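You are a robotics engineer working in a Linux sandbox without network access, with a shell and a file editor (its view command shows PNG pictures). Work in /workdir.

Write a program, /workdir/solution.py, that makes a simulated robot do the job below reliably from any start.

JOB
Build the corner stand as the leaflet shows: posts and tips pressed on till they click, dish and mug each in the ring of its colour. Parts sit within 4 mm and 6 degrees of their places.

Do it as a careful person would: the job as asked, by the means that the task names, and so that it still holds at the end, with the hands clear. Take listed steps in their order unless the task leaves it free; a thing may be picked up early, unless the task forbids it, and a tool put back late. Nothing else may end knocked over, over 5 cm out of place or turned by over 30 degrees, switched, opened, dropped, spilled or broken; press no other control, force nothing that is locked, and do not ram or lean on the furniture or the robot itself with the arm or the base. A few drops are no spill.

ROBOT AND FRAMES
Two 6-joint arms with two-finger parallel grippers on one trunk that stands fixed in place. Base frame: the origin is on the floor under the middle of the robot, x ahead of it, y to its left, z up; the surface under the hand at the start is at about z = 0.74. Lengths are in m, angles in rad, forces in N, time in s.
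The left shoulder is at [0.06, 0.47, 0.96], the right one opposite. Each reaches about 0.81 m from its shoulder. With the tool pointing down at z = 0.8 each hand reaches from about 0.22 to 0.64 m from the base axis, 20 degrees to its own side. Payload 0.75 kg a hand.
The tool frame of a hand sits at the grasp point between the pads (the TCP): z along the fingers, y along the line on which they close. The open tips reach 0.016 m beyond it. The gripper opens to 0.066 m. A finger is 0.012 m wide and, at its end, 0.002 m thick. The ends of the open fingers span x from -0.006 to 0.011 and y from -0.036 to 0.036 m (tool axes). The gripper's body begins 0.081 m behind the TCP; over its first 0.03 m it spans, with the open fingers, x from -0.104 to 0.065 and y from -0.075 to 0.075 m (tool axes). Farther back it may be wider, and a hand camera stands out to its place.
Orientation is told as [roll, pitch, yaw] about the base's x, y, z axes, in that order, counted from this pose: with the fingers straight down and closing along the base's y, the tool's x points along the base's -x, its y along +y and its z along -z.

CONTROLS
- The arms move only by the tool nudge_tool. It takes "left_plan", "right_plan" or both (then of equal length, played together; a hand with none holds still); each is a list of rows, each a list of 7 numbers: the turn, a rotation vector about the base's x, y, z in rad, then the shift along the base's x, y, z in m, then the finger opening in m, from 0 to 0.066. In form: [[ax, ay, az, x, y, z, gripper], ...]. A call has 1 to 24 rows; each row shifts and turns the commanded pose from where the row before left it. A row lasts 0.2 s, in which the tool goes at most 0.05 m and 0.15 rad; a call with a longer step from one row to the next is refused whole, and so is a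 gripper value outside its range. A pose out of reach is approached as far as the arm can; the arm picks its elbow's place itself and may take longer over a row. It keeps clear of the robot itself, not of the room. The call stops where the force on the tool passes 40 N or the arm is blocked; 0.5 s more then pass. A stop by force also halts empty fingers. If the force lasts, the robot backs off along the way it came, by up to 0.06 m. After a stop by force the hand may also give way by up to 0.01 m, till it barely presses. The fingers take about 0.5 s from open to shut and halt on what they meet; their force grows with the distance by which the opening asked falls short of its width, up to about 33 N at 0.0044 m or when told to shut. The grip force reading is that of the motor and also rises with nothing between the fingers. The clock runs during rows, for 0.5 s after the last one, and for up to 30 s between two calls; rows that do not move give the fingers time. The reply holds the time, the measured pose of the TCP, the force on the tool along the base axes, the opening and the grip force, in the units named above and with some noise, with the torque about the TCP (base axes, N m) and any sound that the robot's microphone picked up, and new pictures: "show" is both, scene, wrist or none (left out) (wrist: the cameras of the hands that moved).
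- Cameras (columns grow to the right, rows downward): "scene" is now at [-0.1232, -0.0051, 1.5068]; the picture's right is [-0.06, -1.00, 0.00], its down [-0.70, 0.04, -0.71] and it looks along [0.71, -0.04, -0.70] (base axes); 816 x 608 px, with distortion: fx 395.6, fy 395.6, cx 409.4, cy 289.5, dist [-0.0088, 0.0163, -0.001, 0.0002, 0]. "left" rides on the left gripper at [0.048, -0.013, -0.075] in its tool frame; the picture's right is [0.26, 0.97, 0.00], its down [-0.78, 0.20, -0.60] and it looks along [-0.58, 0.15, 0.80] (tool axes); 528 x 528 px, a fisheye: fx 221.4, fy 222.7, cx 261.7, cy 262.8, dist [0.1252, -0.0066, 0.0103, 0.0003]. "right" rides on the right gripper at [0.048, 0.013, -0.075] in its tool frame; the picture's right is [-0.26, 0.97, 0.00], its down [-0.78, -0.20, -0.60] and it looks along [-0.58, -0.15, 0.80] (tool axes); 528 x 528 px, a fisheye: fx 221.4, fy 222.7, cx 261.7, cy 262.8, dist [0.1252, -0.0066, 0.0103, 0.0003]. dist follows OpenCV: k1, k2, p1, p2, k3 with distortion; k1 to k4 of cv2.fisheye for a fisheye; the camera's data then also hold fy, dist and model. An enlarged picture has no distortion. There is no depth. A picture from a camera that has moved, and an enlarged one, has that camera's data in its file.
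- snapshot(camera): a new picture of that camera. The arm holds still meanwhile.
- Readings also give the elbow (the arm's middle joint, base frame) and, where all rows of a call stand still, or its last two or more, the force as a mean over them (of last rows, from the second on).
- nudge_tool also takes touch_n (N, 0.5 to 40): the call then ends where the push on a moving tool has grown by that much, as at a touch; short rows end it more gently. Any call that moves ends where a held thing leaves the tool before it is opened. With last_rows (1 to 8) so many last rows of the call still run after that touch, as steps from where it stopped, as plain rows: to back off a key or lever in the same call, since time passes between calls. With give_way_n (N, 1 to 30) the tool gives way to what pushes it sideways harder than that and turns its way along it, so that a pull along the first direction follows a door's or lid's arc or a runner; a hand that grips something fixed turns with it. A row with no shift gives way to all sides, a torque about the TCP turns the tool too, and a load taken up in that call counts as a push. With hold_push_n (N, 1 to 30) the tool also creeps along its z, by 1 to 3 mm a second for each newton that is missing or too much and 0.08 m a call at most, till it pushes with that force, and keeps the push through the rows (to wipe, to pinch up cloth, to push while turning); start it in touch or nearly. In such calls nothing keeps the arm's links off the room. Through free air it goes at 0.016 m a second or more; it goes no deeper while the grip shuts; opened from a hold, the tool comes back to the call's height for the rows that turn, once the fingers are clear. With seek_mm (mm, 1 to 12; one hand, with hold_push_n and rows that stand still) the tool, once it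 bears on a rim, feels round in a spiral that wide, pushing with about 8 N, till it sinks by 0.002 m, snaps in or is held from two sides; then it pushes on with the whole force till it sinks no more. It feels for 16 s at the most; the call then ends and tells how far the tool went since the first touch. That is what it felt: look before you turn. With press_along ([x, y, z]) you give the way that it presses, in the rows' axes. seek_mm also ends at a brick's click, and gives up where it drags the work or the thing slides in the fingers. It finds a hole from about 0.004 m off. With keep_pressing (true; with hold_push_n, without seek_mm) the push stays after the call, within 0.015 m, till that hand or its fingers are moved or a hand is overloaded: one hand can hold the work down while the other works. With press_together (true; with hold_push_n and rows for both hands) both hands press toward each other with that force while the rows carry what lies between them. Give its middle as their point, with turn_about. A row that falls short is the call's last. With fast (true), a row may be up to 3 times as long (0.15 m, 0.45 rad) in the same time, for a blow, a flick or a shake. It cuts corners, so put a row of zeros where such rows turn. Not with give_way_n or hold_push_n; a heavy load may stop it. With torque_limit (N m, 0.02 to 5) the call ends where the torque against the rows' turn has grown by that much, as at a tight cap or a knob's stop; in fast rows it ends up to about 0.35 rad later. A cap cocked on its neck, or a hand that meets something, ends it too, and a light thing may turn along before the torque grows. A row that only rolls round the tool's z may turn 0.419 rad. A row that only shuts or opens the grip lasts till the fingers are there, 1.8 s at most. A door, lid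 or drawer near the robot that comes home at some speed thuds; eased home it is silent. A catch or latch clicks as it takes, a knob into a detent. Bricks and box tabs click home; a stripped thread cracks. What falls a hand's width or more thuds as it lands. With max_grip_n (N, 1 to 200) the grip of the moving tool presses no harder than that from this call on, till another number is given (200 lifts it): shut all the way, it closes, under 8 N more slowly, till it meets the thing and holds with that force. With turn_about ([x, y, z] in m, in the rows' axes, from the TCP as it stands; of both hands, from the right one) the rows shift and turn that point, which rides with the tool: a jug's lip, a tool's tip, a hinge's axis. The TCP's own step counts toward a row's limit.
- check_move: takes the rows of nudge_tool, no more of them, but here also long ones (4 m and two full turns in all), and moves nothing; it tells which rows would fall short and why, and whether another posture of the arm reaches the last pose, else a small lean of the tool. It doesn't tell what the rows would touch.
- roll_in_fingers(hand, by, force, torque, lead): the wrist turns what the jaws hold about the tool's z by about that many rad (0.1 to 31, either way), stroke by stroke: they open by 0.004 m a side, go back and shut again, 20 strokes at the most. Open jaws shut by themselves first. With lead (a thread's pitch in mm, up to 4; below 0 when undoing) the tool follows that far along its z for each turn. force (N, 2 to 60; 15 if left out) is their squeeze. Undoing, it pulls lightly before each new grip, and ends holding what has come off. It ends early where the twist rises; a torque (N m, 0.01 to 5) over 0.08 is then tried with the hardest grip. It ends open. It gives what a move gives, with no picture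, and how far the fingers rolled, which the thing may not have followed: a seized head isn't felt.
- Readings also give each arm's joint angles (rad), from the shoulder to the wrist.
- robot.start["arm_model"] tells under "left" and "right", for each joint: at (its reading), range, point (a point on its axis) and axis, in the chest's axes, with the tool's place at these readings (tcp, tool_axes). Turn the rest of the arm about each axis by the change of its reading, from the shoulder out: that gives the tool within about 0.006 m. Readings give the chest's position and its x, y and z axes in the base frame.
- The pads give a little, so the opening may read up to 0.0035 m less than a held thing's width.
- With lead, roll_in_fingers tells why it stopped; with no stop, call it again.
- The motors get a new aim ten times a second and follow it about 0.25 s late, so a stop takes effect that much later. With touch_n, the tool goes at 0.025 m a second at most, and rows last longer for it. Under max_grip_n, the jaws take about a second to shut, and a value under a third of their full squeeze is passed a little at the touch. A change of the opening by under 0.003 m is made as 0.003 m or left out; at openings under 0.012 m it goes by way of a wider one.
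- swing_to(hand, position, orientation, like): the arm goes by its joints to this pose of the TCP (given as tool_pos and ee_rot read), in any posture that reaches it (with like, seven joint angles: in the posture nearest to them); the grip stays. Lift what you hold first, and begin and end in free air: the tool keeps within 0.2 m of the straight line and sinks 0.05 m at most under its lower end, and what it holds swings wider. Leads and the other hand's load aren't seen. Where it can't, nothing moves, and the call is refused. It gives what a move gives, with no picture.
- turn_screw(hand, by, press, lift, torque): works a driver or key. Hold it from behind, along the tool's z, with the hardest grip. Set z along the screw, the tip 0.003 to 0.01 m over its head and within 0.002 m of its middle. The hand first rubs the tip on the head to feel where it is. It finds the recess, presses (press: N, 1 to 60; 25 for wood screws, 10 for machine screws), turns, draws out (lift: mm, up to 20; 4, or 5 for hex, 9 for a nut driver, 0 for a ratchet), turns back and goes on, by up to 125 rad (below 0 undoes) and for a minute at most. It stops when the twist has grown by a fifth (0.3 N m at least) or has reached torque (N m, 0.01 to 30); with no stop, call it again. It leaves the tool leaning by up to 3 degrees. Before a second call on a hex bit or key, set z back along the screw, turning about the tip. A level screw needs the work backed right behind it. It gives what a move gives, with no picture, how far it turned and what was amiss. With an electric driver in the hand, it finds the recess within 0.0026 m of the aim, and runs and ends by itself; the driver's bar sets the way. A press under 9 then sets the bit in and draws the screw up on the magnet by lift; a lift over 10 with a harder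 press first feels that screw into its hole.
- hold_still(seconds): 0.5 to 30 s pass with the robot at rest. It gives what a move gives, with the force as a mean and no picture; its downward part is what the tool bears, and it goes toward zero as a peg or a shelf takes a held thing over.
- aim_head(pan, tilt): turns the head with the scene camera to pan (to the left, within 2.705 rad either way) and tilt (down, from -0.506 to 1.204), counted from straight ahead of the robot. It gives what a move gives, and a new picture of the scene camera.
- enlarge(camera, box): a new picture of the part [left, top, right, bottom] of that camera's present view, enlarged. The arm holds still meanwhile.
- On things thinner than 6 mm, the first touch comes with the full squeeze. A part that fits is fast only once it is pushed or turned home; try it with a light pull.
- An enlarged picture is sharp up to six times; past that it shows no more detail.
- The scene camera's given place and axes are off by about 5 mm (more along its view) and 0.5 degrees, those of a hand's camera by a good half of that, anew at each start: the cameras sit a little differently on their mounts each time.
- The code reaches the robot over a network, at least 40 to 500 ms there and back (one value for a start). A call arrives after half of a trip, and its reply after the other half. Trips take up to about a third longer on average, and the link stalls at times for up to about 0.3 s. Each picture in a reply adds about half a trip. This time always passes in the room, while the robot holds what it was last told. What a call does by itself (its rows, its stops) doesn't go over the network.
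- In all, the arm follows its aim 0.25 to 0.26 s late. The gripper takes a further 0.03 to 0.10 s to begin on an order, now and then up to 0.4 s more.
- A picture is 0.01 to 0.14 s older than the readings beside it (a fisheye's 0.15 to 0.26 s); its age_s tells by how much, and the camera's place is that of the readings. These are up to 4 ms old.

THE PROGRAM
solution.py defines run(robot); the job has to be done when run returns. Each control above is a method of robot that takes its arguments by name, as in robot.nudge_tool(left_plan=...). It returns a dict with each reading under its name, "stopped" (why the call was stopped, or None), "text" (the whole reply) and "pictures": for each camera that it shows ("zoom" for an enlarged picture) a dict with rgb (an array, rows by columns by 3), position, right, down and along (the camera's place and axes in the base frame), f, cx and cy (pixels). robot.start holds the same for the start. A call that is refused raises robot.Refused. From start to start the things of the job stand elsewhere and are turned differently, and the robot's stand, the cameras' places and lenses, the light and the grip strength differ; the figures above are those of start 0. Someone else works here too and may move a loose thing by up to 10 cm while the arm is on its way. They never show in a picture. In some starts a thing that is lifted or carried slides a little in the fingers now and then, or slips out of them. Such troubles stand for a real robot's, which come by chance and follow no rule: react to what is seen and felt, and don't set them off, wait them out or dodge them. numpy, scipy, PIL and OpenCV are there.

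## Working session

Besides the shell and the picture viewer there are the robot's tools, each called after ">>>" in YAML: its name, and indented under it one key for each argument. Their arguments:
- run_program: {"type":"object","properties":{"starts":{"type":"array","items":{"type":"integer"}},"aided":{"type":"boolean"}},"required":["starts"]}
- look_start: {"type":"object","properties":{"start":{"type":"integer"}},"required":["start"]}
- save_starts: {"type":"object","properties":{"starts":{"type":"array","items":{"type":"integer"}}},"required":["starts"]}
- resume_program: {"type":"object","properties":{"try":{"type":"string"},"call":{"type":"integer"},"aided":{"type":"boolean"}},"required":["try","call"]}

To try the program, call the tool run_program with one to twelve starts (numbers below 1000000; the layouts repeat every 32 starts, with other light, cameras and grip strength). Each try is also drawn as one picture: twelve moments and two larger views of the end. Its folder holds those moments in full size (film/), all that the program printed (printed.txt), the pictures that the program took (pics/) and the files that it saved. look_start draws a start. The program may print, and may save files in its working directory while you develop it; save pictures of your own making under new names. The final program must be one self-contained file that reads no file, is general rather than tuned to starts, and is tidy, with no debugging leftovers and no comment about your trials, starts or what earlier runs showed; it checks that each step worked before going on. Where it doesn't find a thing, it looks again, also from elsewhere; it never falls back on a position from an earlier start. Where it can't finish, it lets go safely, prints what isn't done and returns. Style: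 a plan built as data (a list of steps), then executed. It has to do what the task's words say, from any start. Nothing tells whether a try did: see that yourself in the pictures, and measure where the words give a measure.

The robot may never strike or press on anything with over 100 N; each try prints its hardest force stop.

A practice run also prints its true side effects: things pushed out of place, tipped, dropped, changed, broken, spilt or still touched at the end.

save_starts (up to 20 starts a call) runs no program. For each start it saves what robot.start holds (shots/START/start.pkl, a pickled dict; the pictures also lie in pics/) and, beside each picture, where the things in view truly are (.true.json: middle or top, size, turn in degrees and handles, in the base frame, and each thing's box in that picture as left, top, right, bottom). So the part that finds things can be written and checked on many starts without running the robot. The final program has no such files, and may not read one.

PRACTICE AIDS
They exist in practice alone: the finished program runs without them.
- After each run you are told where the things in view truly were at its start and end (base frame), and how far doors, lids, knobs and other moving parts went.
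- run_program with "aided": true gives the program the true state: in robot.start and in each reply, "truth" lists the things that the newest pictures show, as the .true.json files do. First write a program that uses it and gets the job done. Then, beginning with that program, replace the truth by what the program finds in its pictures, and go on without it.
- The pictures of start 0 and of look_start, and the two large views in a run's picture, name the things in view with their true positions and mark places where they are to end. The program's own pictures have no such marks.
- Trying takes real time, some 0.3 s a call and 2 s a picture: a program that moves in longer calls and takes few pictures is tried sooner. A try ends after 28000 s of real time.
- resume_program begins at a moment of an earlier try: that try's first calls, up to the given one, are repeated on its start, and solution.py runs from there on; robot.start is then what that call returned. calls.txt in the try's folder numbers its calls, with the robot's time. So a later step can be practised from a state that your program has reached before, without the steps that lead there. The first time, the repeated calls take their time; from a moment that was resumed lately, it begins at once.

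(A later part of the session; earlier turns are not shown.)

```bash
cd /workdir; echo '{"dump":1}' > dev/cfg.json; grep -v LAG runs/048_start4018/dev.log | cut -c1-220 | tail -90
```

```text
 16  206 found tip 0.93 [ 0.427 -0.203  0.756] axis [ 0. -0.  1.] [-1.3 -1.6  0. ]
 16  206 found tip 0.84 [ 0.497 -0.143  0.751] axis [-0. -0.  1.] [-1.6 -0.9  0. ]
 16  206 found tip 0.77 [ 0.434 -0.142  0.751] axis [ 0. -0.  1.] [-1.3 -1.6  0. ]
 25  226   look#1 q [0.93 1.  ] hand [-3.3  0.6  2.2 -1.2  0.1  2.2] 
 29  233   look#2 q [0.92 1.  ] hand [-1.8 -1.3 -0.7 -0.4 -0.2  0.1] 
 36  250   look#3 q [0.9 1. ] hand [-2.   1.   1.7  2.4  0.5  1.1] 
 40  257   look#4 q [0.88 1.  ] hand [ 0.1  0.4  0.1  0.3 -0.   0.1] 
 40  260 ROUTE post on the x right cost 3.2 lean 0.80 w18 [ 0.528 -0.26   0.745] [ 0.14 -0.68  1.36  0.94  1.02 -1.99]
 44  270   look#5 q [0.87 0.84] hand [-0.9 -3.4  1.2  0.  -0.7 -0.5]  part [ 0.2 -0.3 -0. ] err [ 0.1 -0.  -0. ] tilt 0
 47  274   look#6 q [0.83 0.76] hand [ 0.1 -0.2 -0.5  0.   0.  -0.1]  part [-0.1  0.  -0. ] err [ 0.4 -0.7 -0. ] tilt 0
 49  278   grasp miss [-0.6  0.3  0.5 -0.  -0.1  0.3]
 51  283  deliver seat [0.552 0.056 0.76 ] gap 16.5 [ 0.83 -0.33  0.61 -0.09  0.51  0.1 ]
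 57  306   look#7 q [0.86 1.  ] hand [ 0.8  0.9 -0.1 -0.2 -0.2  0.4] 
 61  313   look#8 q [0.93 0.84] hand [ 1.7  0.4 -0.2 -0.1 -0.2 -0.2]  inhand [-0.2  0.1 -0.6 -0.1  0.2  0.3] err [-0.3  1.   1.1] tilt 0
 66  325   look#9 q [0.92 0.83] hand [-0.2  0.3 -0.3 -0.1 -0.  -0. ]  inhand [-0.1  0.   0.1  0.  -0.2 -0. ] err [-0.6  0.9  1.1] tilt 0
 71  336   look#10 q [0.93 0.84] hand [ 0.2  0.2  0.2  0.  -0.1 -0.1]  inhand [-0.   0.  -0.  -0.  -0.1  0. ] err [-0.9  1.1  1.3] tilt 0
 72  340   hover [-0.3  0.  16.7  0.1  0.   0.1]
 74  346   press 1.5 [-0.1  0.1  0.  -0.   0.   0.2] F [-0.5 -1.2  4.8]
 78  354   look#11 q [0.93 0.88] hand [-0.2  0.2 -0.2 -0.1  0.  -0.1]  inhand [ 0.   0.  -0.1  0.   0.1 -0. ] err [-0.6  0.3  1.1] tilt 0
 78  354   down [-0.2  0.1  2.1 -0.1 -0.2  0.2]
 79  358   press 3.0 [ 0.1  0.   0.  -0.   0.1  0.2] F [-4.  -3.7  6.6]
 80  361   press 5.5 [ 0.3  0.2 -0.   0.1  0.   0.4] F [0.9 0.8 8. ]
 81  363    heard snap
 81  363   press 8.0 [-0.3  0.  -1.2  0.1 -0.1 -0. ] F [ 0.5  0.5 12.7]
 82  366   press 0 [-0.1  0.  -0.1 -0.1  0.1  0.3] F [-1.3 -2.6  2.5]
 86  379 ROUTE post on the x right cost 0.8 lean 0.50 w18 [ 0.528 -0.205  0.745] [ 0.36 -0.56  1.02  0.51  1.15 -1.68]
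 90  390   look#12 q [0.85 0.79] hand [ 0.2  0.9  0.2 -0.   0.2 -0. ]  part [ 0.3 -0.5 -0. ] err [ 0.3 -0.7 -0. ] tilt 0
 93  395   look#13 q [0.88 0.82] hand [ 0.2 -0.1 -0.1 -0.   0.1  0. ]  part [0.1 0.1 0. ] err [ 0.2 -0.4  0. ] tilt 0
 95  399   grasp miss [-0.5 -0.4 -0.2 -0.1 -0.1  0.1]
 97  404  deliver seat [ 0.554 -0.053  0.76 ] gap 16.5 [ 0.69 -0.47  0.79  0.04  0.77 -0.12]
104  432   look#14 q [0.86 1.  ] hand [ 0.1 -0.4  1.4  0.1 -0.2  0.2] 
108  440   look#15 q [0.92 0.77] hand [ 0.5  0.1 -0.2  0.1 -0.   0. ]  inhand [-0.8 -0.7 -0.7  0.6 -0.1 -0.3] err [-0.2  0.4  0.1] tilt 1
113  452   look#16 q [0.94 0.79] hand [ 0.1  0.1 -0.5  0.  -0.   0. ]  inhand [-0.  -0.   0.   0.1 -0.  -0. ] err [0.4 0.1 0.6] tilt 0
118  463   look#17 q [0.93 0.81] hand [ 0.2  0.   0.  -0.   0.1  0.1]  inhand [-0.1 -0.  -0.   0.1 -0.1 -0. ] err [-0.  -0.2 -0. ] tilt 1
122  473   hover [ 0.6  0.1 14.5  0.1 -0.1  0. ]
124  478   press 1.5 [ 0.2  0.1 -0.9  0.  -0.   0.1] F [-0.9 -0.4  5.9]
128  486   look#18 q [0.92 0.85] hand [-0.1 -0.2 -0.1 -0.  -0.  -0.1]  inhand [-0.5  0.2  0.4 -0.2 -0.5  0.1] err [-0.  -0.   0.5] tilt 1
128  486   down [-0.  -0.3  1.5  0.6 -0.2 -0.1]
129  491   press 3.0 [-0.6 -1.  -0.  -0.   0.2 -0.1] F [-2.4 -2.6  4.9]
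130  493   press 5.5 [-0.4 -1.  -0.2 -0.1  0.3 -0.2] F [-1.7 -1.5  7.6]
131  496    heard snap
131  496   press 8.0 [-0.1  0.1 -1.6 -0.1  0.2  0.1] F [-2.   0.4  8.1]
132  498   press 0 [-0.2  0.1  0.  -0.   0.   0.3] F [ 0.3 -0.3 -1.1]
137  515 ROUTE post on the x right cost 0.9 lean 0.60 w18 [ 0.529 -0.315  0.745] [ 0.13 -0.54  1.01  0.51  1.41 -2.11]
141  527   look#19 q [0.89 0.86] hand [ 0.2  0.1  0.4 -0.  -0.   0. ]  part [ 0.3 -0.6  0. ] err [ 2.1 -1.7  0. ] tilt 0
144  533   look#20 q [0.87 0.81] hand [-0.  -0.2 -0.3  0.   0.   0. ]  part [0. 0. 0.] err [ 1.6 -1.6  0. ] tilt 0
147  539   grasp miss [ 0.3  0.8  1.3  0.  -0.1  0.2]
149  545  deliver seat [0.442 0.054 0.76 ] gap 16.5 [ 0.92 -0.52  0.91  0.11  0.6  -0.22]
151  555    STOPPED stopped in row 4 (right hand): the held thing left the tool; the commanded pose is now the measured one [[-0.2, 0.2, 0.9], [0.9, 0.4, 2.0]]
151  555 PRINT Trouble: the right arm stopped: stopped in row 4 (right hand): the held thing left the tool; the commanded pose is now the measured one
162  603 found post 0.42 [ 0.669 -0.18   0.751] axis [-0.  1.  0.] [ 113.2 -126.3  -55.6]
162  607 ROUTE post on the x right cost 1.1 lean 0.60 w18 [ 0.462 -0.205  0.745] [ 0.8  -0.53  1.   -0.56  1.47  2.3 ]
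167  641   look#21 q [0.86 0.79] hand [-1.5 -0.2 -0.8 -0.2  0.  -0. ]  part [0.9 0.5 0. ] err [ 1.1 -0.5  0. ] tilt 0
170  646   look#22 q [0.82 0.8 ] hand [-0.3 -0.  -0.4 -0.2 -0.1  0. ]  part [ 0.2 -0.7 -0. ] err [ 1.3 -1.3  0. ] tilt 0
172  650   grasp miss [ 0.5 -0.5 -0.9 -0.1  0.3  0.1]
174  655  deliver seat [0.442 0.054 0.76 ] gap 16.5 [ 1.03 -0.48  0.84 -0.46  0.72  0.77]
181  687   look#23 q [0.85 1.  ] hand [-0.4 -0.5 -0.9 -0.2  0.1 -0.2] 
185  696   look#24 q [0.88 0.68] hand [-0.3  0.8 -0.1 -0.   0.   0.1]  inhand [ 5.5 -2.6 -3.6  1.6  6.4 -2. ] err [-0.9 -0.2 -0.1] tilt 7
190  711   look#25 q [0.79 0.6 ] hand [-0.2  0.2 -0.1 -0.  -0.1 -0. ]  inhand [ 6.6 -1.9 -7.4 -0.1  9.4 -2.6] err [-0.3  1.   0.5] tilt 9
195  725   look#26 q [0.67 0.63] hand [-0.3  1.3 -0.5 -0.2 -0.1 -0.1]  inhand [ 5.9 -0.2 -9.6  1.3 10.2  0.7] err [-0.7  0.9  0.4] tilt 10
200  743   hover [-11.3   9.   24.1  -3.    7.    1.6]
202  751   press 1.5 [-0.2 -0.4 -1.2  0.4  0.3 -0.4] F [ 1.6 -2.3  2.7]
206  759   look#27 q [0.59 0.66] hand [ 0.4 -0.3 -0.6  0.2 -0.1  0. ]  inhand [  5.8   2.9 -14.2  -1.7  12.3   1.9] err [-6.6  6.5 -0.1] tilt 21
206  759   down [-20.7  -1.2   3.8  -6.2  19.3   3.8]
211  776   look#28 q [0.68 0.58] hand [ 4.3 -0.9 -0.1 -0.3  0.   0.6]  inhand [-0.7 -1.8  4.3  1.2 -3.8 -1.9] err [ 1.   5.6 -0.3] tilt 4
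211  776   down [-12.5   7.9  27.7  -0.2  -0.2   1.3]
211  776 PRINT Trouble: the right camera does not show the base where expected
223  822 follow base (0.01,) 0.5848755 0.87544674 [ 0.0005 -0.0011 -0.      0.0001 -0.     -0.0976]
223  823 recheck post q0.18 share0.40
223  823  deliver seat [0.441 0.066 0.76 ] gap 15.6 [ 1.22 -0.3   0.87 -1.63  0.99  2.15]
230  868   look#29 q [0.86 1.  ] hand [-0.8  0.1 -0.2 -0.2  0.  -0.1] 
234  877   look#30 q [0.66 0.7 ] hand [-0.4  0.7 -0.4 -0.3 -0.1 -0.1]  inhand [ 1.9  0.1 -7.9 -0.8  7.2  0.2] err [-0.4  0.  -0.1] tilt 7
239  893   look#31 q [0.62 0.68] hand [-0.1 -0.1 -0.1  0.  -0.1  0. ]  inhand [  0.4   1.  -10.   -1.2   7.9   0.8] err [-0.9 -0.9  0.2] tilt 7
244  910   look#32 q [0.53 0.63] hand [-0.3 -0.2 -0.3  0.  -0.1  0.2]  inhand [-0.7 -0.7 -8.  -0.8  6.4 -0.4] err [-0.3 -0.9 -0.1] tilt 6
249  929   hover [ 1.6  1.6 21.   0.7  7.1  1.7]
251  936    SHORT row 1 (row 1: the arm would meet the robot's body; short by 0.006 m and 0.0 rad)
251  936   down [-16.5  10.1  -1.5   1.2   7.6   3.5]
251  936 PRINT Trouble: the right arm stopped: right hand out of reach, approached as far as the arm can
263  991 follow base (0.01,) 0.037341338 0.8562597 [-0.0097  0.0039 -0.      0.      0.     -0.1924]
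263  993 recheck post q0.31 share0.48
263  995 PRINT Trouble: there is no place for the post
270 1010 PRINT Trouble: there is no place for the post
277 1027 PRINT Trouble: there is no place for the post
284 1046 PRINT Trouble: there is no place for the post
291 1062 recheck post q0.44 share0.68
291 1063 PRINT Trouble: there is no place for the post
293 1073 PRINT Trouble: there is no place for the post
295 1081 PRINT Trouble: there is no place for the post
297 1085 PRINT Not done: post on the base, soap shelf on the base, dish on the soap shelf, post on the soap shelf, post on the soap shelf, post on the soap shelf, mug shelf on the soap shelf, tip on the mug shelf, tip on
297 1085 end
```

```bash
cd /workdir; cat src/h_job.py
```

```text
# ----------------------------------------------------------------------------
# Handling the parts
# ----------------------------------------------------------------------------

GRIPPED_FORCES = np.arange(3, 19, 2.5)
FUMBLES = 0.0015 * np.array([(0, 0, 0), (0, 0, 0), (1, 0, 0), (-0.5, 0.87, 0), (-0.5, -0.87, 0)])


class Seat(NamedTuple):
    support: Thing
    offset: np.ndarray  # the part's pose in the support's frame
    depth: float
    tight: float

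    @property
    def pose(self):
        return self.support.pose @ self.offset

    def misfit(self, part):
        """How far a part's feet are beside and above their places, at most, and how far it leans."""
        offsets = apply(part.pose, feet_of(part)) - apply(self.pose, feet_of(part))
        return norm(offsets[:, :2], axis=1).max(), offsets[:, Z].max(), np.arccos(min(part.pose[2, 2], 1))

    def has_entered(self, part):
        beside, above, _ = self.misfit(part)
        LOG("down", part, self.pose)
        return beside < 0.004 and above < min((self.depth + self.tight) / 2 + 0.0015, self.depth - 0.0017)

    def holds(self, part):
        beside, above, lean = self.misfit(part)
        LOG("down", part, self.pose)
        return beside < 0.004 and above < self.depth / 2 and lean < 0.06


def feet_of(part):
    """The points by which a part meets its seat."""
    return np.zeros((1, 3)) if part.kind in ROUND else level(PEGS, 0.0)


def held_foot(arm):
    """The middle of the held part's feet, in the tool's frame."""
    return apply(inv(arm.pose) @ arm.held.pose, feet_of(arm.held).mean(0))


def resting(frame, height):
    """The nearest upright pose at a height."""
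    return pose((*frame[:2, 3], height), swing(frame[:3, Z], UP) @ frame[:3, :3])


class Hands:
    """What the two arms do with a part; each move is aimed and checked with the cameras."""

    def __init__(self, scene):
        self.scene, self.arms = scene, scene.arms

    def other(self, arm):
        return self.arms[arm is self.arms[0]]

    def terrain(self, arm):
        other = self.other(arm)
        return Terrain([thing for thing in self.scene.things if thing is not arm.held]
                       + [other.hand, other.limbs] * (arm is self.scene.witness))

    def travel(self, arm, goal):
        for leg in self.terrain(arm).path(arm, goal, arm.gap if arm.held else arm.opening):
            arm.follow(leg)

    def park(self, arm):
        """Takes an arm out of the way of the other one and of the head's camera."""
        place = np.array([0.3, 0.55 * arm.side, 1.04])
        if norm(arm.pose[:3, 3] - place) > 0.05:
            self.travel(arm, pose(place) @ leaning(arm.heading(place), 0.3))

    def take_turn(self, arm):
        self.park(self.other(arm))

    def viewpoint(self, arm):
        """The pose from which an arm best sees the foot of what the other arm holds, across that one's view."""
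        other, foot = self.other(arm), self.other(arm).held.place
        choices = itertools.product(np.linspace(-0.6, 0.6, 5), (0.65, 0.8, 0.95), (0.2, 0.26))
        turns, leans, distances = np.array(list(choices)).T
        goals = pose(foot) @ leaning(arm.heading(foot) + turns, leans) @ pose(np.outer(-distances, UP))
        joints = arm.joints_for(goals)
        usable = within_limits(joints, 0.15) & (self.terrain(arm).room(arm, joints, OPEN, 0.03) > 0.05)
        if not usable.any():
            raise Trouble(f"the {arm.name} arm has no place to look from")
        merits, round_foot = [], foot + np.vstack([0.007 * CUBE, 0.012 * CUBE]) + 0.005 * UP
        for eye in apply(goals[usable], arm.camera.pose[:3, 3])[:, 0]:
            _, materials, _ = cast(self.scene.bodies, eye, unit(round_foot - eye))
            across = norm(np.cross(unit(foot - eye), unit(foot - apply(other.pose, other.camera.pose[:3, 3]))))
            merits.append(across * np.mean(~np.isin(materials, (MATERIAL["robot"], MATERIAL["room"]))))
        return goals[usable][np.argmax(merits - 0.1 * joints[usable, 3] ** 2 - 0.5 * distances[usable])]

    def call_witness(self, arm, support):
        """Points an arm's camera at the other one's work, if it can: one camera alone tells depth poorly."""
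        self.scene.witness = arm
        try:
            arm.opening = OPEN
            self.travel(arm, self.viewpoint(arm))
            self.scene.look(arm, support=support, reach=0.55)
        except Trouble:
            LOG("NO WITNESS", sys.exc_info()[1])
            self.dismiss_witness()

    def dismiss_witness(self):
        try:
            if self.scene.witness:
                self.park(self.scene.witness)
        finally:
            self.scene.witness = None

    def view_from(self, arm, spot):
        """Holds an arm's camera over a spot on the table, and looks."""
        self.take_turn(arm)
        point = np.r_[spot, TABLE_TOP]
        goals = raised(pose(point) @ leaning(arm.heading(point), 0.15), np.arange(0.19, 0.36, 0.04))
        room = self.terrain(arm).room(arm, arm.joints_for(goals, JOINT_LOW[2]), arm.opening, 0.03)
        self.travel(arm, goals[np.argmax(room > 0.03)] if room.max() > 0.03 else goals[-1])
        return self.scene.look(arm)

    def pick(self, route):
        arm, part = route.arm, route.part
        grasp = inv(part.pose) @ route.tool

        def over(height):
            return raised(part.pose @ grasp, height)

        close = part.middle[Z] + 0.014
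        self.take_turn(arm)
        arm.opening = opening_for(route.width)
        self.travel(arm, over(close + 0.05))
        for height in (close, close / 2):
            self.scene.look(arm, part)
            arm.move(over(height), stride=0.015)
        arm.settle(over(close / 2), np.zeros(3), across=0.0015, tries=2)
        arm.move(over(0), stride=0.01)
        arm.settle(over(0), np.zeros(3), across=0.001, tries=3)
        LOG("grasp", arm, part, grasp)
        arm.grip(0.0)
        bend = 0.005 * (route.width == WALL)  # a bent wall keeps the pads farther apart
        if not -0.004 < arm.gap - route.width < 0.003 + bend or arm.gap < 0.001:
            raise Trouble(f"the fingers did not close on the {part.kind}")
        part.pose = pose(-(inv(arm.pose) @ over(0))[Y, 3] * arm.pose[:3, Y]) @ part.pose
        part.holder, arm.held = arm.hand, part
        if part.kind == "post" and not part.lies and 0.003 < part.place[Z] - TABLE_TOP < 0.01:
            self.scene.things.append(Thing("tray pin", pose(part.place)))
        arm.move(raised(arm.pose, 0.025), stride=0.007)

    def let_go(self, arm, support=None):
        """Takes off the pressure, opens the fingers and lifts them clear."""
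        part, arm.held = arm.held, None
        part.holder = support
        arm.press(arm.pose, np.zeros(3), [0])
        arm.grip(opening_for(arm.gap))
        arm.move(raised(arm.pose, max(part.corners[:, Z].max() - arm.pose[2, 3], 0) + 0.035), stride=0.01)

    def put_down(self, arm, frame, fall):
        part = arm.held
        self.travel(arm, arm.bringing(frame, fall + 0.04))
        self.scene.look(arm, part)
        arm.move(arm.bringing(frame, fall + 0.012))
        self.scene.look(arm, part)
        arm.settle(arm.bringing(frame, fall + 0.008), apply(inv(arm.pose), part.centre), across=0.003, angle=0.015)
        arm.move(arm.bringing(frame, fall - 0.002), stride=0.005, free=False)
        part.pose = pose((part.place - frame[:3, 3]) * (1, 1, 0)) @ frame
        self.let_go(arm)

    def enter(self, arm, seat):
        """Lowers the held part over its peg or into its ring, as far as it goes freely."""
        part, arm.clicked = arm.held, False
        self.scene.look(arm, part, seat.support)
        for fumble in pose(FUMBLES):
            for height in (0.014, 0.007):
                arm.move(arm.bringing(seat.pose, seat.depth + height), stride=0.01)
                self.scene.look(arm, part, seat.support)
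            goal, foot = fumble @ arm.bringing(seat.pose, seat.tight), held_foot(arm)
            arm.settle(raised(goal, seat.depth - seat.tight + 0.004), foot,
                       angle=0.025 if part.kind in ROUND else 0.009, tries=5)
            LOG("hover", arm, part, seat.pose)
            arm.move(pose(apply(goal, foot) - apply(arm.pose, foot)) @ arm.pose, stride=0.005, free=False)
            arm.press(arm.pose, foot, [1.5])
            if part.kind == "tip":
                self.start_tip(arm, seat)
            elif not arm.clicked:
                self.scene.look(arm, part, seat.support)
            if arm.clicked or seat.has_entered(part):
                return
        raise Trouble(f"the {part.kind} does not go down onto its seat")

    def press_in_grip(self, arm, seat, forces):
        """Sets the held part straight on its peg, and presses on it unless it has clicked."""
        goal, foot = arm.bringing(seat.pose, 0), held_foot(arm)
        if not arm.clicked:
            arm.press(pose(apply(arm.pose, foot) - apply(goal, foot)) @ goal, foot, forces)

    def start_tip(self, arm, seat):
        """Presses a held tip just so far that it stays on: a harder push would cock it in the fingers."""
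        for forces in GRIPPED_FORCES[:3], *zip(GRIPPED_FORCES[3:], GRIPPED_FORCES[3:]):
            self.press_in_grip(arm, seat, forces)
            with contextlib.suppress(Trouble):  # if too little of the tip shows, it is taken to be where the hand is
                self.scene.look(arm, self.scene.witness and arm.held, seat.support)
            beside, above, _ = seat.misfit(arm.held)
            if arm.clicked or above < seat.tight + 0.0003 or beside > 0.004:
                return

    def set_in(self, arm, seat):
        """Puts the held part on a seat that takes no push; it then belongs to the seat's support."""
        part = arm.held
        self.enter(arm, seat)
        self.let_go(arm)
        part.pose = resting(part.pose, seat.pose[2, 3])
        self.scene.look(arm, part, seat.support)
        if not seat.holds(part):
            raise Trouble(f"the {part.kind} does not sit in its place")
        part.pose, part.holder, part.home = resting(part.pose, seat.pose[2, 3]), seat.support, True

    def press_on(self, arm, seat):
        """Puts the held part on its peg, and presses it down as far as can be done in the grip."""
        part, entered = arm.held, False
        try:
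            self.enter(arm, seat)
            entered = True
            if part.kind == "post":
                self.press_in_grip(arm, seat, GRIPPED_FORCES)
        finally:
            if entered or arm.clicked or seat.has_entered(part):  # it is never lifted: it would take a shelf up with it
                part.pose = raised(seat.pose, 0 if arm.clicked else seat.tight)
                try:
                    self.let_go(arm, seat.support)
                finally:
                    part.fast, part.home = arm.clicked, arm.clicked and part.kind == "post"  # a tip may click cocked

    def fit_on(self, arm, seat):
        self.travel(arm, arm.bringing(seat.pose, seat.depth + 0.035))
        if seat.tight:
            self.call_witness(self.other(arm), seat.support)
            self.press_on(arm, seat)
            self.dismiss_witness()
        else:
            self.set_in(arm, seat)

    def press_home(self, part, seat):
        """Presses on a part with the flat side of a finger till it has clicked and stands straight."""
        route = Planner(self.scene, part, seat.pose, leniency=0.5).push()
        if np.isinf(route.cost):
            raise Trouble(f"no arm can press on the {part.kind}")
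        arm, push = route.arm, inv(seat.pose) @ route.tool
        pad = apply(inv(push), 2 * part.middle)
        LOG("push", route)
        self.take_turn(arm)
        arm.opening, arm.clicked = 0.0, part.fast
        self.travel(arm, raised(route.tool, 0.03))
        self.scene.look(arm, part, seat.support)
        for again in (False, True, True):
            touch = raised(seat.pose @ push, max(seat.misfit(part)[1], 0))
            arm.move(raised(touch, 0.009), stride=0.01)
            arm.settle(raised(touch, 0.007), pad, across=0.0015, tries=2)
            try:
                arm.move(touch, stride=0.005, free=False)
                arm.press(touch, pad, [6])
                arm.press(seat.pose @ push, pad, np.arange(8, 37, 4.0), least=32)
                arm.press(arm.pose, pad, [0])
                arm.move(raised(arm.pose, 0.025), stride=0.01)
            finally:
                part.fast = arm.clicked
            part.pose = seat.pose if part.fast else part.pose
            self.scene.look(arm, part, seat.support)
            if part.fast and (again or seat.holds(part)):
                break
        if not part.fast:
            raise Trouble(f"the {part.kind} did not click")
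        part.pose, part.home = seat.pose, True

    def get_clear(self):
        """Frees and parks both arms; a part that has slipped out of the fingers is forgotten."""
        self.dismiss_witness()
        for arm in self.arms:
            arm.rest()
            if arm.held and arm.gap < 0.001:
                self.scene.things.remove(arm.held)
                arm.held = None
            if not arm.held and arm.opening < 0.01:
                arm.grip(min(arm.gap + 0.015, OPEN))
            self.park(arm)


# ----------------------------------------------------------------------------
# The job
# ----------------------------------------------------------------------------

class Step(NamedTuple):
    part: str       # what is put on
    support: str    # the part that carries it
    place: tuple    # in the support's frame
    depth: float    # how far it goes down over a peg or into a ring
    tight: float    # how much of that takes a firm push, which ends in a click

    def __str__(self):
        return f"{self.part} on the {self.support}"


def leaflet_plan():
    """The leaflet's steps in order."""
    return [*[Step("post", "base", (*peg, SLAB_TOP), depth=0.012, tight=0.001) for peg in PEGS],
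            Step("soap shelf", "base", (0, 0, SLAB_TOP + POST_RISE), depth=0.009, tight=0),
            Step("dish", "soap shelf", (*RING, SHELF_FLOOR), depth=0.006, tight=0),
            *[Step("post", "soap shelf", (*peg, STUD_FOOT), depth=0.012, tight=0.001) for peg in PEGS],
            Step("mug shelf", "soap shelf", (0, 0, STUD_FOOT + POST_RISE), depth=0.009, tight=0),
            *[Step("tip", "mug shelf", (*peg, STUD_FOOT), depth=0.009, tight=0.005) for peg in PEGS],
            Step("mug", "mug shelf", (*RING, SHELF_FLOOR), depth=0.006, tight=0)]


NEAR_VIEWPOINTS, FAR_VIEWPOINTS = np.array([(0.4, 0.27), (0.38, 0.06)]), np.array([(0.58, 0.08), (0.62, 0.32)])
MOVES_PER_STEP = 14
KEEP_OUT = [turned("room", [(0.09, 0), (0.09, 0.01), (0, 0.01)])]


class Builder:
    """Carries out a plan: again and again it takes up the first step that is not done."""

    def __init__(self, robot, plan):
        self.scene = Scene(robot, [Arm(robot, name) for name in ("left", "right")])
        self.hands, self.arms, self.plan = Hands(self.scene), self.scene.arms, plan
        self.troubles = (Trouble, robot.Refused, np.linalg.LinAlgError)
        self.prepared, self.ghosts, self.set_aside, self.misses = False, (), [], 0

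    def look_around(self, viewpoints):
        """Looks from the hands' cameras, which also shows how the arms truly stand."""
        for arm, spot in itertools.product(self.arms, viewpoints):
            self.scene.search(self.hands.view_from(arm, spot * (1, arm.side)))

    def prepare(self):
        for arm in self.arms:
            self.hands.park(arm)
        self.scene.aim_head()
        for arm in self.arms:
            self.scene.calibrate_camera(arm)
        self.scene.survey()
        self.scene.survey(zoom=2 if any(map(self.scene.missing, STOCK)) else 1)
        self.look_around(NEAR_VIEWPOINTS)
        self.scene.floors.append(FLAT)
        self.prepared = True

    def take_stock(self, zoom=1):
        self.hands.get_clear()
        self.scene.survey(zoom)

    def part_at(self, step):
        """The part that has been put on a step's seat, if any."""
        return next((part for part in self.scene.of_kind(step.part) if part.holder and part.holder.kind == step.support
                     and norm(apply(part.holder.pose, step.place) - part.place) < 0.01), None)

    def to_do(self):
        return [step for step in self.plan if not ((part := self.part_at(step)) and part.home)]

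    def next_step_for(self, kind):
        return next((step for step in self.to_do() if step.part == kind), None)

    def support_of(self, step):
        """The part that carries a step's seat, or a ghost of it in its place if it is not there yet."""
        if earlier := self.next_step_for(step.support):
            return Thing(step.support, self.support_of(earlier).pose @ pose(earlier.place))
        if self.scene.missing(step.support):
            raise Trouble(f"the {step.support} is not to be seen")
        return self.scene.of_kind(step.support)[0]

    def planner(self, part, ghosts=(), leniency=0.0):
        step = self.next_step_for(part.kind)
        return Planner(self.scene, part, self.support_of(step).pose @ pose(step.place), ghosts, leniency)

    def early_route(self):
        """A route away for a part that the growing stand would hem in."""
        for leniency, part in itertools.product((0.5, 0.9), self.scene.loose(*ROUND)):
            support = self.support_of(self.next_step_for(part.kind))
            if (support not in self.scene.things and self.set_aside.count(part) < 2
                    and norm((part.centre - support.centre)[:2]) < 2 * support.size):
                planner = self.planner(part, [support], leniency)
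                if planner.hemmed_in() and np.isfinite((route := planner.relayed()).cost):
                    return route
        return None

    def own_route(self, step):
        """The best route of a part to a step's seat; parts that stand round the dish go first."""
        seat = apply(self.support_of(step).pose, step.place)
        parts = self.scene.loose(step.part)
        parts = [part for part in parts if norm(part.place - seat) < 0.02] or parts
        for leniency in (0.0, 0.8):
            planners = [self.planner(part, leniency=leniency) for part in parts]
            routes = [planner.straight() for planner in planners]
            if cheapest(routes).cost > RELAY_COST + 3:
                routes += [planner.relayed() for planner in planners]
            best = min(routes, key=lambda route: route.cost + sum(25 * norm(route.part.place - dish.place)
                                                                  for dish in self.scene.loose("dish")))
            if np.isfinite(best.cost):
                return best
        return None

    def clearing_route(self, step):
        """A route away for the nearest part that may be in the way of a step's own."""
        pairs = [(norm(other.centre - part.centre), part, other) for part in self.scene.loose(step.part)
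                 for other in self.scene.loose(*ROUND) if other is not part]
        for distance, part, other in sorted(pairs, key=lambda pair: pair[0]):
            if distance < 0.06 + part.size + other.size:
                route = self.planner(other, [Thing("keep out", pose(part.centre), KEEP_OUT)], leniency=0.5).relayed()
                if np.isfinite(route.cost):
                    return route
        return None

    def fetch(self, step):
        """Picks up the part that is to move next."""
        for look_again in (lambda: self.take_stock(zoom=2), lambda: self.look_around(NEAR_VIEWPOINTS),
                           lambda: self.look_around(FAR_VIEWPOINTS)):
            if not self.scene.loose(step.part) or self.scene.missing("base"):
                look_again()
        if not self.scene.loose(step.part):
            raise Trouble(f"no loose {step.part} is to be seen")
        route = self.early_route() or self.own_route(step) or self.clearing_route(step)
        if not route:
            for part in self.scene.loose(step.part):
                self.scene.doubt(part)
            raise Trouble(f"no arm can take a {step.part} to its seat")
        LOG("route", step, route)
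        self.hands.pick(route)
        self.ghosts, self.misses = route.ghosts, 0
        self.set_aside += [route.part] * bool(route.ghosts)

    def deliver(self, arm, step):
        """Takes the held part to its seat, or to a stop: on its way there, out of the way, or to be gripped anew."""
        to_seat = step is not None and arm.held.kind == step.part and not self.ghosts and self.misses < 3
        self.misses += 1
        frame, fall = self.planner(arm.held, self.ghosts).place(arm, to_seat)
        LOG("deliver", arm, frame, fall is None)
        if fall is None:
            support = self.support_of(step)
            self.hands.fit_on(arm, Seat(support, inv(support.pose) @ frame, step.depth, step.tight))
        else:
            self.hands.put_down(arm, frame, fall)

    def holding_arm(self):
        return next((arm for arm in self.arms if arm.held), None)

    def carry_out(self, step):
        """Makes one move toward a step; after the last step it looks at the whole once more."""
        if not self.prepared:
            self.prepare()
        if not self.part_at(step):
            if not self.holding_arm():
                self.fetch(step)
            self.deliver(self.holding_arm(), step)
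        if (part := self.part_at(step)) and not part.home:
            self.hands.press_home(part, Seat(part.holder, pose(step.place), step.depth, step.tight))
        if not self.to_do():
            self.take_stock()

    def attempt(self, action, *arguments):
        """Does an action, and tells whether it went without trouble."""
        try:
            action(*arguments)
        except self.troubles as trouble:
            print(f"Trouble: {trouble}")
            return False
        return True

    def build(self):
        moves = collections.Counter()
        while (to_do := self.to_do()) and moves[to_do[0]] < MOVES_PER_STEP:
            LOG("state", self)
            moves[to_do[0]] += 1
            if self.attempt(self.carry_out, to_do[0]):
                for arm in self.arms:
                    arm.bad_postures.clear()
            else:
                for arm in self.arms:
                    arm.bad_postures.append(arm.joints)
                self.attempt(self.take_stock)
        for _ in range(3):
            if self.holding_arm():
                self.attempt(self.deliver, self.holding_arm(), None)
            self.attempt(self.hands.get_clear)
        print("Not done: " + ", ".join(map(str, to_do)) if to_do else "The stand is built.")


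def run(robot):
    Builder(robot, leaflet_plan()).build()
```

```bash
cd /workdir; cat src/f_scene.py
```

```text
# ----------------------------------------------------------------------------
# What is where
# ----------------------------------------------------------------------------

REACH_LOW, REACH_HIGH = np.array([0.17, -0.7]), np.array([0.87, 0.85])
CAMERA_DOUBT, ON_PEG_DOUBT = spread(0.005, 0.01), spread(0.0006, 0.06, height=0.002)
LOOK_ALIKES = [("tray",), ("leaflet",), FLAT, ("post",), ("mug",), ("dish",), ("tip",)]
SEEN, PLAIN, EXACT = 0.35, 0.55, 0.75  # the likeness of a thing that is there, is plain to see, and is well placed


def attitudes_of(kind):
    """Lists of the ways in which a thing may rest, the usual ones first."""
    if kind == "tray":
        return [upright(kind, 60)[:30]]
    if kind == "leaflet":
        return [about(Z, np.linspace(-0.4, 0.4, 11))]
    if kind not in ROUND:
        return [upright(kind, 40)]
    if kind == "tip":
        return [[pose(), *lying(kind, 12)], [spun(Thing(kind, pose()), (0, np.pi, 0))]]
    return [[pose()]] + ([lying(kind, 32)] if kind in LYING_RADIUS else [])


def sliding(thing, shift):
    """The covariance of a thing that may have slid on what it rests on; a lying post may have an end on something."""
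    rise = shift / 2 if thing.kind == "post" and thing.lies else 1e-5
    yaw = 1e-5 if thing.kind in ROUND and not thing.lies else shift / thing.size
    return spread(shift, rise / thing.size, rise, yaw)


def spun(thing, rotation):
    """A thing's pose after a turn about its middle."""
    return pose(thing.centre, turn(rotation)) @ pose(-thing.centre) @ thing.pose


def overlapping(low, high, count):
    """Some spans that overlap and together reach from low to high."""
    marks = np.linspace(low, high, 2 * count + 2)
    return zip(marks[0::2], marks[3::2])


def overlaps(thing, others):
    """Whether a thing would stand where one of the others is."""
    spots = thing.centre[:2] + thing.size * DISC
    spots = spots[heights([thing], spots)[1] >= 0]
    return (heights(others, spots)[0] > thing.corners[:, Z].min() + 0.004).mean() > 0.08


class Scene:
    """The things on the table, as the cameras have seen them."""

    def __init__(self, robot, arms):
        self.robot, self.arms = robot, arms
        self.table = Thing("table", pose((0.4, 0.08, TABLE_TOP)))
        self.things = [self.table]
        self.head = Rig(camera_pose(robot.start["pictures"]["scene"]))
        self.floors = [("table", "tray")]  # the kinds of things on which a round part may rest
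        self.doubted = []  # places at which a hand's camera did not show what was expected
        self.witness = None  # an arm whose camera is pointed at the other's work

    @property
    def bodies(self):
        """The things and the arms."""
        return self.things + [body for arm in self.arms for body in (arm.hand, arm.limbs)]

    def of_kind(self, *kinds):
        return [thing for thing in self.things if thing.kind in kinds]

    def loose(self, *kinds):
        return [thing for thing in self.of_kind(*kinds) if not thing.holder]

    def missing(self, kind):
        return STOCK[kind] - len(self.of_kind(kind))

    def work_area(self):
        """The near right and the far left corner of the part of the table that the arms can reach."""
        corners = self.table.corners[:, :2]
        return np.maximum(corners.min(0) + 0.01, REACH_LOW), np.minimum(corners.max(0) - 0.01, REACH_HIGH)

    def in_work_area(self, points):
        low, high = self.work_area()
        return ((points[:, :2] > low) & (points[:, :2] < high)).all(1)

    def aim_head(self):
        x, y, z = np.r_[np.mean(self.work_area(), axis=0), TABLE_TOP] - self.head.pose[:3, 3]
        reply = self.robot.aim_head(pan=float(np.arctan2(y, x)), tilt=float(np.arctan2(-z, np.hypot(x, y))))
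        self.head.pose = camera_pose(reply["pictures"]["scene"])

    def view(self, arm=None, points=None):
        """A new picture by an arm's camera or else the head's, enlarged round some points if they are given."""
        camera, *carrier = (arm.name, arm.hand, arm.camera.pose) if arm else ("scene", self.head)
        if points is None:
            reply = self.robot.snapshot(camera=camera)
        else:
            whole = View(self.robot.start["pictures"][camera], *carrier)
            pixels = whole.project(points)
            size = whole.size * np.clip((np.ptp(pixels, axis=0) / whole.size).max() * 1.1, 1 / 6, 0.9)
            corner = np.clip((pixels.min(0) + pixels.max(0) - size) / 2, 0, whole.size - size)
            reply = self.robot.enlarge(camera=camera, box=[int(side) for side in (*corner, *(corner + size))])
        for listener in self.arms:
            listener.listen(reply)
        return View(reply["pictures"][camera if points is None else "zoom"], *carrier)

    def calibrate_camera(self, arm):
        """Finds how the camera sits on the hand, from where it shows the open fingertips."""
        pictures = [self.robot.start["pictures"][arm.name], self.robot.snapshot(camera=arm.name)["pictures"][arm.name]]
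        views = [View(picture, arm.camera) for picture in pictures]
        fingers = Thing("fingers", pose(), fingertips(OPEN, "finger"))
        things = [fingers, Thing("backdrop", pose(), [box((-5, 5), (-5, 5), (0.3, 0.4), "paper")])]
        start = arm.camera.pose

        def attempt(shift):
            hunt(views, things, [fingers], arm.camera, spread(shift, 0.001))
            fit(views, things, [fingers], {arm.camera: spread(0.003, 0.002)}, (4, 3, 3), {arm.camera: start})
            return likeness(views, things, [fingers])[0]

        keep_best([arm.camera], attempt, (0.002, 0.004, 0.006, 0.008))
        LOG("camera", arm.name, twist_between(start, arm.camera.pose), likeness(views, things, [fingers]))

    def landmarks(self):
        return [thing for thing in self.of_kind(*STOCK) if thing.kind != "leaflet" and not thing.in_hand]

    def refine(self, views, head_doubt):
        """Lays all known things on the head's pictures; the parts' sizes tell how the head truly stands."""
        parts = [thing for thing in self.landmarks() if thing.kind != "tray"]
        fit(views, self.bodies, parts,
            {self.head: head_doubt, **{part: sliding(part, 0.01) for part in parts if not part.holder}})
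        for tray in self.of_kind("tray"):
            self.slide_to_fit(views, tray)

    def survey(self, zoom=1):
        """Checks from the head that every thing is where it was, and looks for those that are not."""
        tiles = itertools.product(*map(overlapping, *self.work_area(), (zoom, 4 * zoom)))
        views = [self.view(), *[self.view(points=level(list(itertools.product(*tile)), TABLE_TOP)) for tile in tiles]]
        if self.landmarks():
            self.follow_flat_parts(views)
            self.refine(views, CAMERA_DOUBT / 25)
        for thing in filter(self.is_free, self.landmarks()):
            quality, share = self.sighting(views, thing)
            LOG("recheck", thing, quality, share)
            if quality < (1.3 * SEEN if thing.kind == "tray" else SEEN / 2) and share > 0.4:
                self.things.remove(thing)
        self.search(views)

    def follow_flat_parts(self, views):
        """Finds the base, with all that is on it, and the loose shelves again if they do not fit the views well."""
        for flat, shifts in itertools.product(self.loose(*FLAT), [(0.01,), (0.02, 0.007), (0.05, 0.015)]):
            parts = [thing for thing in self.things if thing.moves_with(flat)]
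            before, best = flat.pose, likeness(views, self.bodies, parts)[0]
            if best < EXACT:
                for shift in shifts:
                    hunt(views[:1] if shift > 0.02 else views, self.bodies, parts, flat, sliding(flat, shift))
                fit(views, self.bodies, parts, {flat: sliding(flat, 0.004)}, (5, 3))
                LOG("follow", flat.kind, shifts, best, likeness(views, self.bodies, parts)[0], twist_between(before, flat.pose))
                others = [other for other in self.loose(*FLAT) if other is not flat]
                if likeness(views, self.bodies, parts)[0] < best + 0.05 or overlaps(flat, others):
                    move_body(flat, twist_between(flat.pose, before), self.things)

    def sighting(self, views, thing):
        """The likeness of a thing to these views, and the share of its outline that nothing hides."""
        bodies = self.bodies + [thing] * (thing not in self.things)
        quality, count = likeness(views, bodies, [thing])
        quality *= colouring(max(views, key=lambda view: view.detail(thing.centre)), bodies, thing)
        return quality, count / (likeness(views, [self.table, thing], [thing])[1] + 1)

    def search(self, views):
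        """Looks in these views for the things whose places are not known."""
        from_head = views[0].rig is self.head
        for kinds in LOOK_ALIKES if from_head else LOOK_ALIKES[2:]:
            floors = self.floors if kinds[0] in ROUND else [("table",)] if "tray" in kinds else self.floors[:1]
            for attitudes in attitudes_of(kinds[0]):
                if not any(map(self.missing, kinds)):
                    break

                def guess(scanned):
                    return [thing for floor in floors
                            for thing in self.guesses(kinds, attitudes, self.of_kind(*floor), scanned)]

                shown, guesses = views, guess(views[1:] if from_head and kinds[0] in ROUND else views[:1])
                if from_head and "tip" in kinds and self.arms:
                    shown = self.close_ups(guesses)
                    guesses = guess(shown)
                self.find(kinds, shown, guesses)
                if "tray" in kinds:
                    self.settle_trays()
                elif from_head and "base" in kinds:
                    self.refine(views, CAMERA_DOUBT)

    def settle_trays(self):
        """Places the table by the trays, and forgets the parts that were taken to rest lower than a tray's floor."""
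        trays = self.of_kind("tray")
        if not self.missing("tray"):
            self.table.pose = pose(np.mean([tray.place for tray in trays], axis=0))
        for part in self.loose(*PARTS):
            if self.is_free(part) and overlaps(part, trays):
                self.things.remove(part)

    def is_free(self, thing):
        """Whether a thing is not clicked fast and carries nothing."""
        return not thing.fast and not any(other.holder is thing for other in self.things)

    def close_ups(self, things):
        views = []
        for thing in things:
            if not any(view.shows(view.project(thing.centre), 60) for view in views):
                views.append(self.view(points=thing.centre[None]))
        return views

    def guesses(self, kinds, attitudes, floors, views):
        """Things at the poses at which a quick scan of the views finds their outline best."""
        kind, count = kinds[0], 2 * sum(map(self.missing, kinds)) + 4
        scanned = [guess for view in views
                   for guess in scan(view, self.bodies, floors, kind, attitudes, self.in_work_area)]
        chosen, places = [], 0
        for score, frame in sorted(scanned, key=lambda guess: -guess[0]):
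            thing = Thing(kind, frame)
            near = [other for other in chosen if norm(other.centre - thing.centre) < 0.35 * thing.size + 0.005]
            if places == count or score < SEEN / 2:
                break
            if (len(near) < 4 and all(norm(twist_between(other.pose, frame)[3:]) > 0.7 for other in near)
                    and (kind not in ROUND or self.in_work_area(thing.corners).all())):
                chosen.append(thing)
                places += not near
        return chosen

    def find(self, kinds, views, guesses):
        """Adds the best matches among some guesses for the missing things of kinds that have the same outline."""
        candidates = [Thing(kind, guess.pose) for guess in guesses for kind in kinds if self.missing(kind)]
        for thing in candidates:
            self.slide_to_fit(views, thing)

        def merit(thing):
            others = self.of_kind("tray") if thing.kind == "tray" else self.of_kind(*PARTS, "leaflet")
            if not self.missing(thing.kind) or overlaps(thing, others):
                return 0
            quality, share = self.sighting(views, thing)
            return quality * min(1, 2 * share) * 0.6 ** self.doubts(thing)

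        while candidates:
            merits = {thing: merit(thing) for thing in candidates}
            best = max(merits, key=merits.get)
            LOG("found", best.kind, merits[best], best, False, sorted(merits.values())[::-1])
            if merits[best] < (0.7 * SEEN if best.kind == "tray" else SEEN):
                return
            self.things.append(best)
            candidates = [thing for thing in candidates if thing is not best and merits[thing] > SEEN / 2]

    def slide_to_fit(self, views, thing, arm=None):
        """Slides a resting thing, or one that an arm holds, to where it fits the views best; gives its likeness."""
        bodies = self.bodies + [thing] * (thing not in self.things)
        doubt = arm.looseness if arm else functools.partial(sliding, thing)
        hunt(views, bodies, [thing], thing, doubt(0.002 + 0.06 * thing.size), 0.25)
        fit(views, bodies, [thing], {thing: doubt(0.004)}, (5, 3))
        return likeness(views, bodies, [thing])[0]

    def choose_way_round(self, views, part, other_ways, arm=None):
        """Takes a part to be another way round than thought, if that fits the views clearly better."""
        fits = []
        for frame in [part.pose, *other_ways]:
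            part.pose = frame
            fits.append((self.slide_to_fit(views, part, arm), part.pose))
        LOG("ways", np.round([fitted[0] for fitted in fits], 2))
        best = max(fits, key=lambda fitted: fitted[0])
        part.pose = (best if best[0] > max(fits[0][0] + 0.1, PLAIN) else fits[0])[1]

    def doubts(self, thing):
        return sum(norm(thing.centre - place) < 0.008 for place in self.doubted)

    def doubt(self, thing):
        """Notes that a thing may not be where it was seen; a small one on the table is then looked for anew."""
        self.doubted.append(thing.centre)
        if thing.kind in ROUND and not thing.holder and thing.corners[:, Z].min() < TABLE_TOP + 0.01:
            self.things.remove(thing)

    def look(self, arm, part=None, support=None, reach=0.35):
        """Finds from an arm's camera where its hand truly is, and where the things within some reach of it are.

        The part is the one that the hand is about to take, holds or has let go. Unless it stands on the table,
        the head's camera and the witness look at it from other sides.
        """
        arm.rest()
        if self.witness not in (None, arm):
            self.witness.read(arm.reply)  # an arm at rest keeps sinking
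        views = [self.view(arm)]
        landmarks = [thing for thing in self.landmarks() if norm(thing.centre - views[0].eye) < reach + thing.size]
        starts = {body: body.pose for body in (self.head, *self.bodies)}
        priors = {arm.hand: arm.doubt(), **{thing: sliding(thing, 0.0015) for thing in landmarks if not thing.holder}}
        hunt(views, self.bodies, landmarks, arm.hand, 2 * arm.doubt())
        if part and (support or part.in_hand or part.lies):
            corners = np.vstack([thing.corners for thing in (part, support) if thing])
            for other in [None] + [self.witness] * bool(self.witness):
                views.append(self.view(other, corners))
                priors[views[-1].rig] = other.doubt() if other else CAMERA_DOUBT / 10
            if support and support.holder:
                priors[support] = sliding(support, 0.0005)
            fit(views, self.bodies, [thing for thing in landmarks if thing is not part], priors, (6,), starts)
        if part:
            priors[part] = self.hunt_held(views, arm) if part.in_hand else self.hunt_resting(views, part, support)
        subjects = landmarks + [part] * (part not in (None, *landmarks))
        doubts = fit(views, self.bodies, subjects, priors,
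                     starts={body: frame for body, frame in starts.items() if body is not part})
        LOG("look", self, arm, part, views, subjects, starts,
            (likeness(views[:1], self.bodies, landmarks)[0], likeness(views, self.bodies, [part])[0] if part else 1))
        unseen = self.unseen(views, landmarks, part, support)
        # What is only seen in passing keeps the place that the head found for it.
        updated = [] if unseen else [arm.hand, part, support and support.root]
        for body, frame in starts.items():
            if body is self.head or not any(body.moves_with(other) for other in updated):
                body.pose = frame
        if unseen:
            raise Trouble(f"the {arm.name} camera does not show the {unseen} where expected")
        arm.learn(doubts[arm.hand] + spread(0.0004, 0.002))
        if part and part.pose[:3, Z] @ starts[part][:3, Z] < 0.9:
            raise Trouble(f"the {part.kind} is another way round")
        return views

    def hunt_held(self, views, arm):
        """Finds a held part again if it has slid in the fingers, and gives the covariance of its pose."""
        part, slide = arm.held, 0.001
        for reach in (0.003, 0.01):
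            expected, before = part.pose, likeness(views, self.bodies, [part])[0]
            if reach > 0.003 and before > SEEN:
                break
            hunt(views, self.bodies, [part], part, arm.looseness(reach))
            if likeness(views, self.bodies, [part])[0] > before + 0.15:
                slide = 0.003
            else:
                part.pose = expected
        if part.kind == "tip" and likeness(views, self.bodies, [part])[0] < 0.6:
            self.choose_way_round(views, part, [spun(part, k * np.pi / 2 * arm.pose[:3, Y]) for k in (1, 2, 3)], arm)
        return arm.looseness(slide)

    def hunt_resting(self, views, part, support):
        """Finds a resting part, and which way round a lying one is; gives the covariance of its pose."""
        doubt = ON_PEG_DOUBT if part.holder else spread(0.002, 0.03) if support else sliding(part, 0.004)
        hunt(views, self.bodies, [part], part, doubt)
        if part.kind == "tip" and not support:
            floor = part.centre - (LYING_RADIUS["tip"] if part.lies else part.middle[Z]) * UP
            self.choose_way_round(views, part, pose(floor) @ np.concatenate(attitudes_of("tip")))
        elif part.lies:
            self.choose_way_round(views, part, [spun(part, np.pi * UP)])
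        return doubt

    def unseen(self, views, landmarks, part, support):
        """Names what the views ought to show and do not; away from the table the other parts do not matter."""
        quality, count = likeness(views[:1], self.bodies, [thing for thing in landmarks
                                                           if not support or thing.root is support.root])
        if quality < SEEN and (count > 40 or not support):
            return "things near it"
        others = [thing for thing in landmarks if not (support or thing.holder or self.doubts(thing))]
        for thing in filter(None, [part, support, *others]):
            quality, count = likeness(views, self.bodies, [thing])
            if thing is part:
                gone = quality < (SEEN / 2 if support or part.in_hand else SEEN)
            else:
                gone = count > 40 and quality < (SEEN if thing is support else SEEN / 4)
            if gone:
                self.doubt(thing)
                return thing.kind
        return None
```

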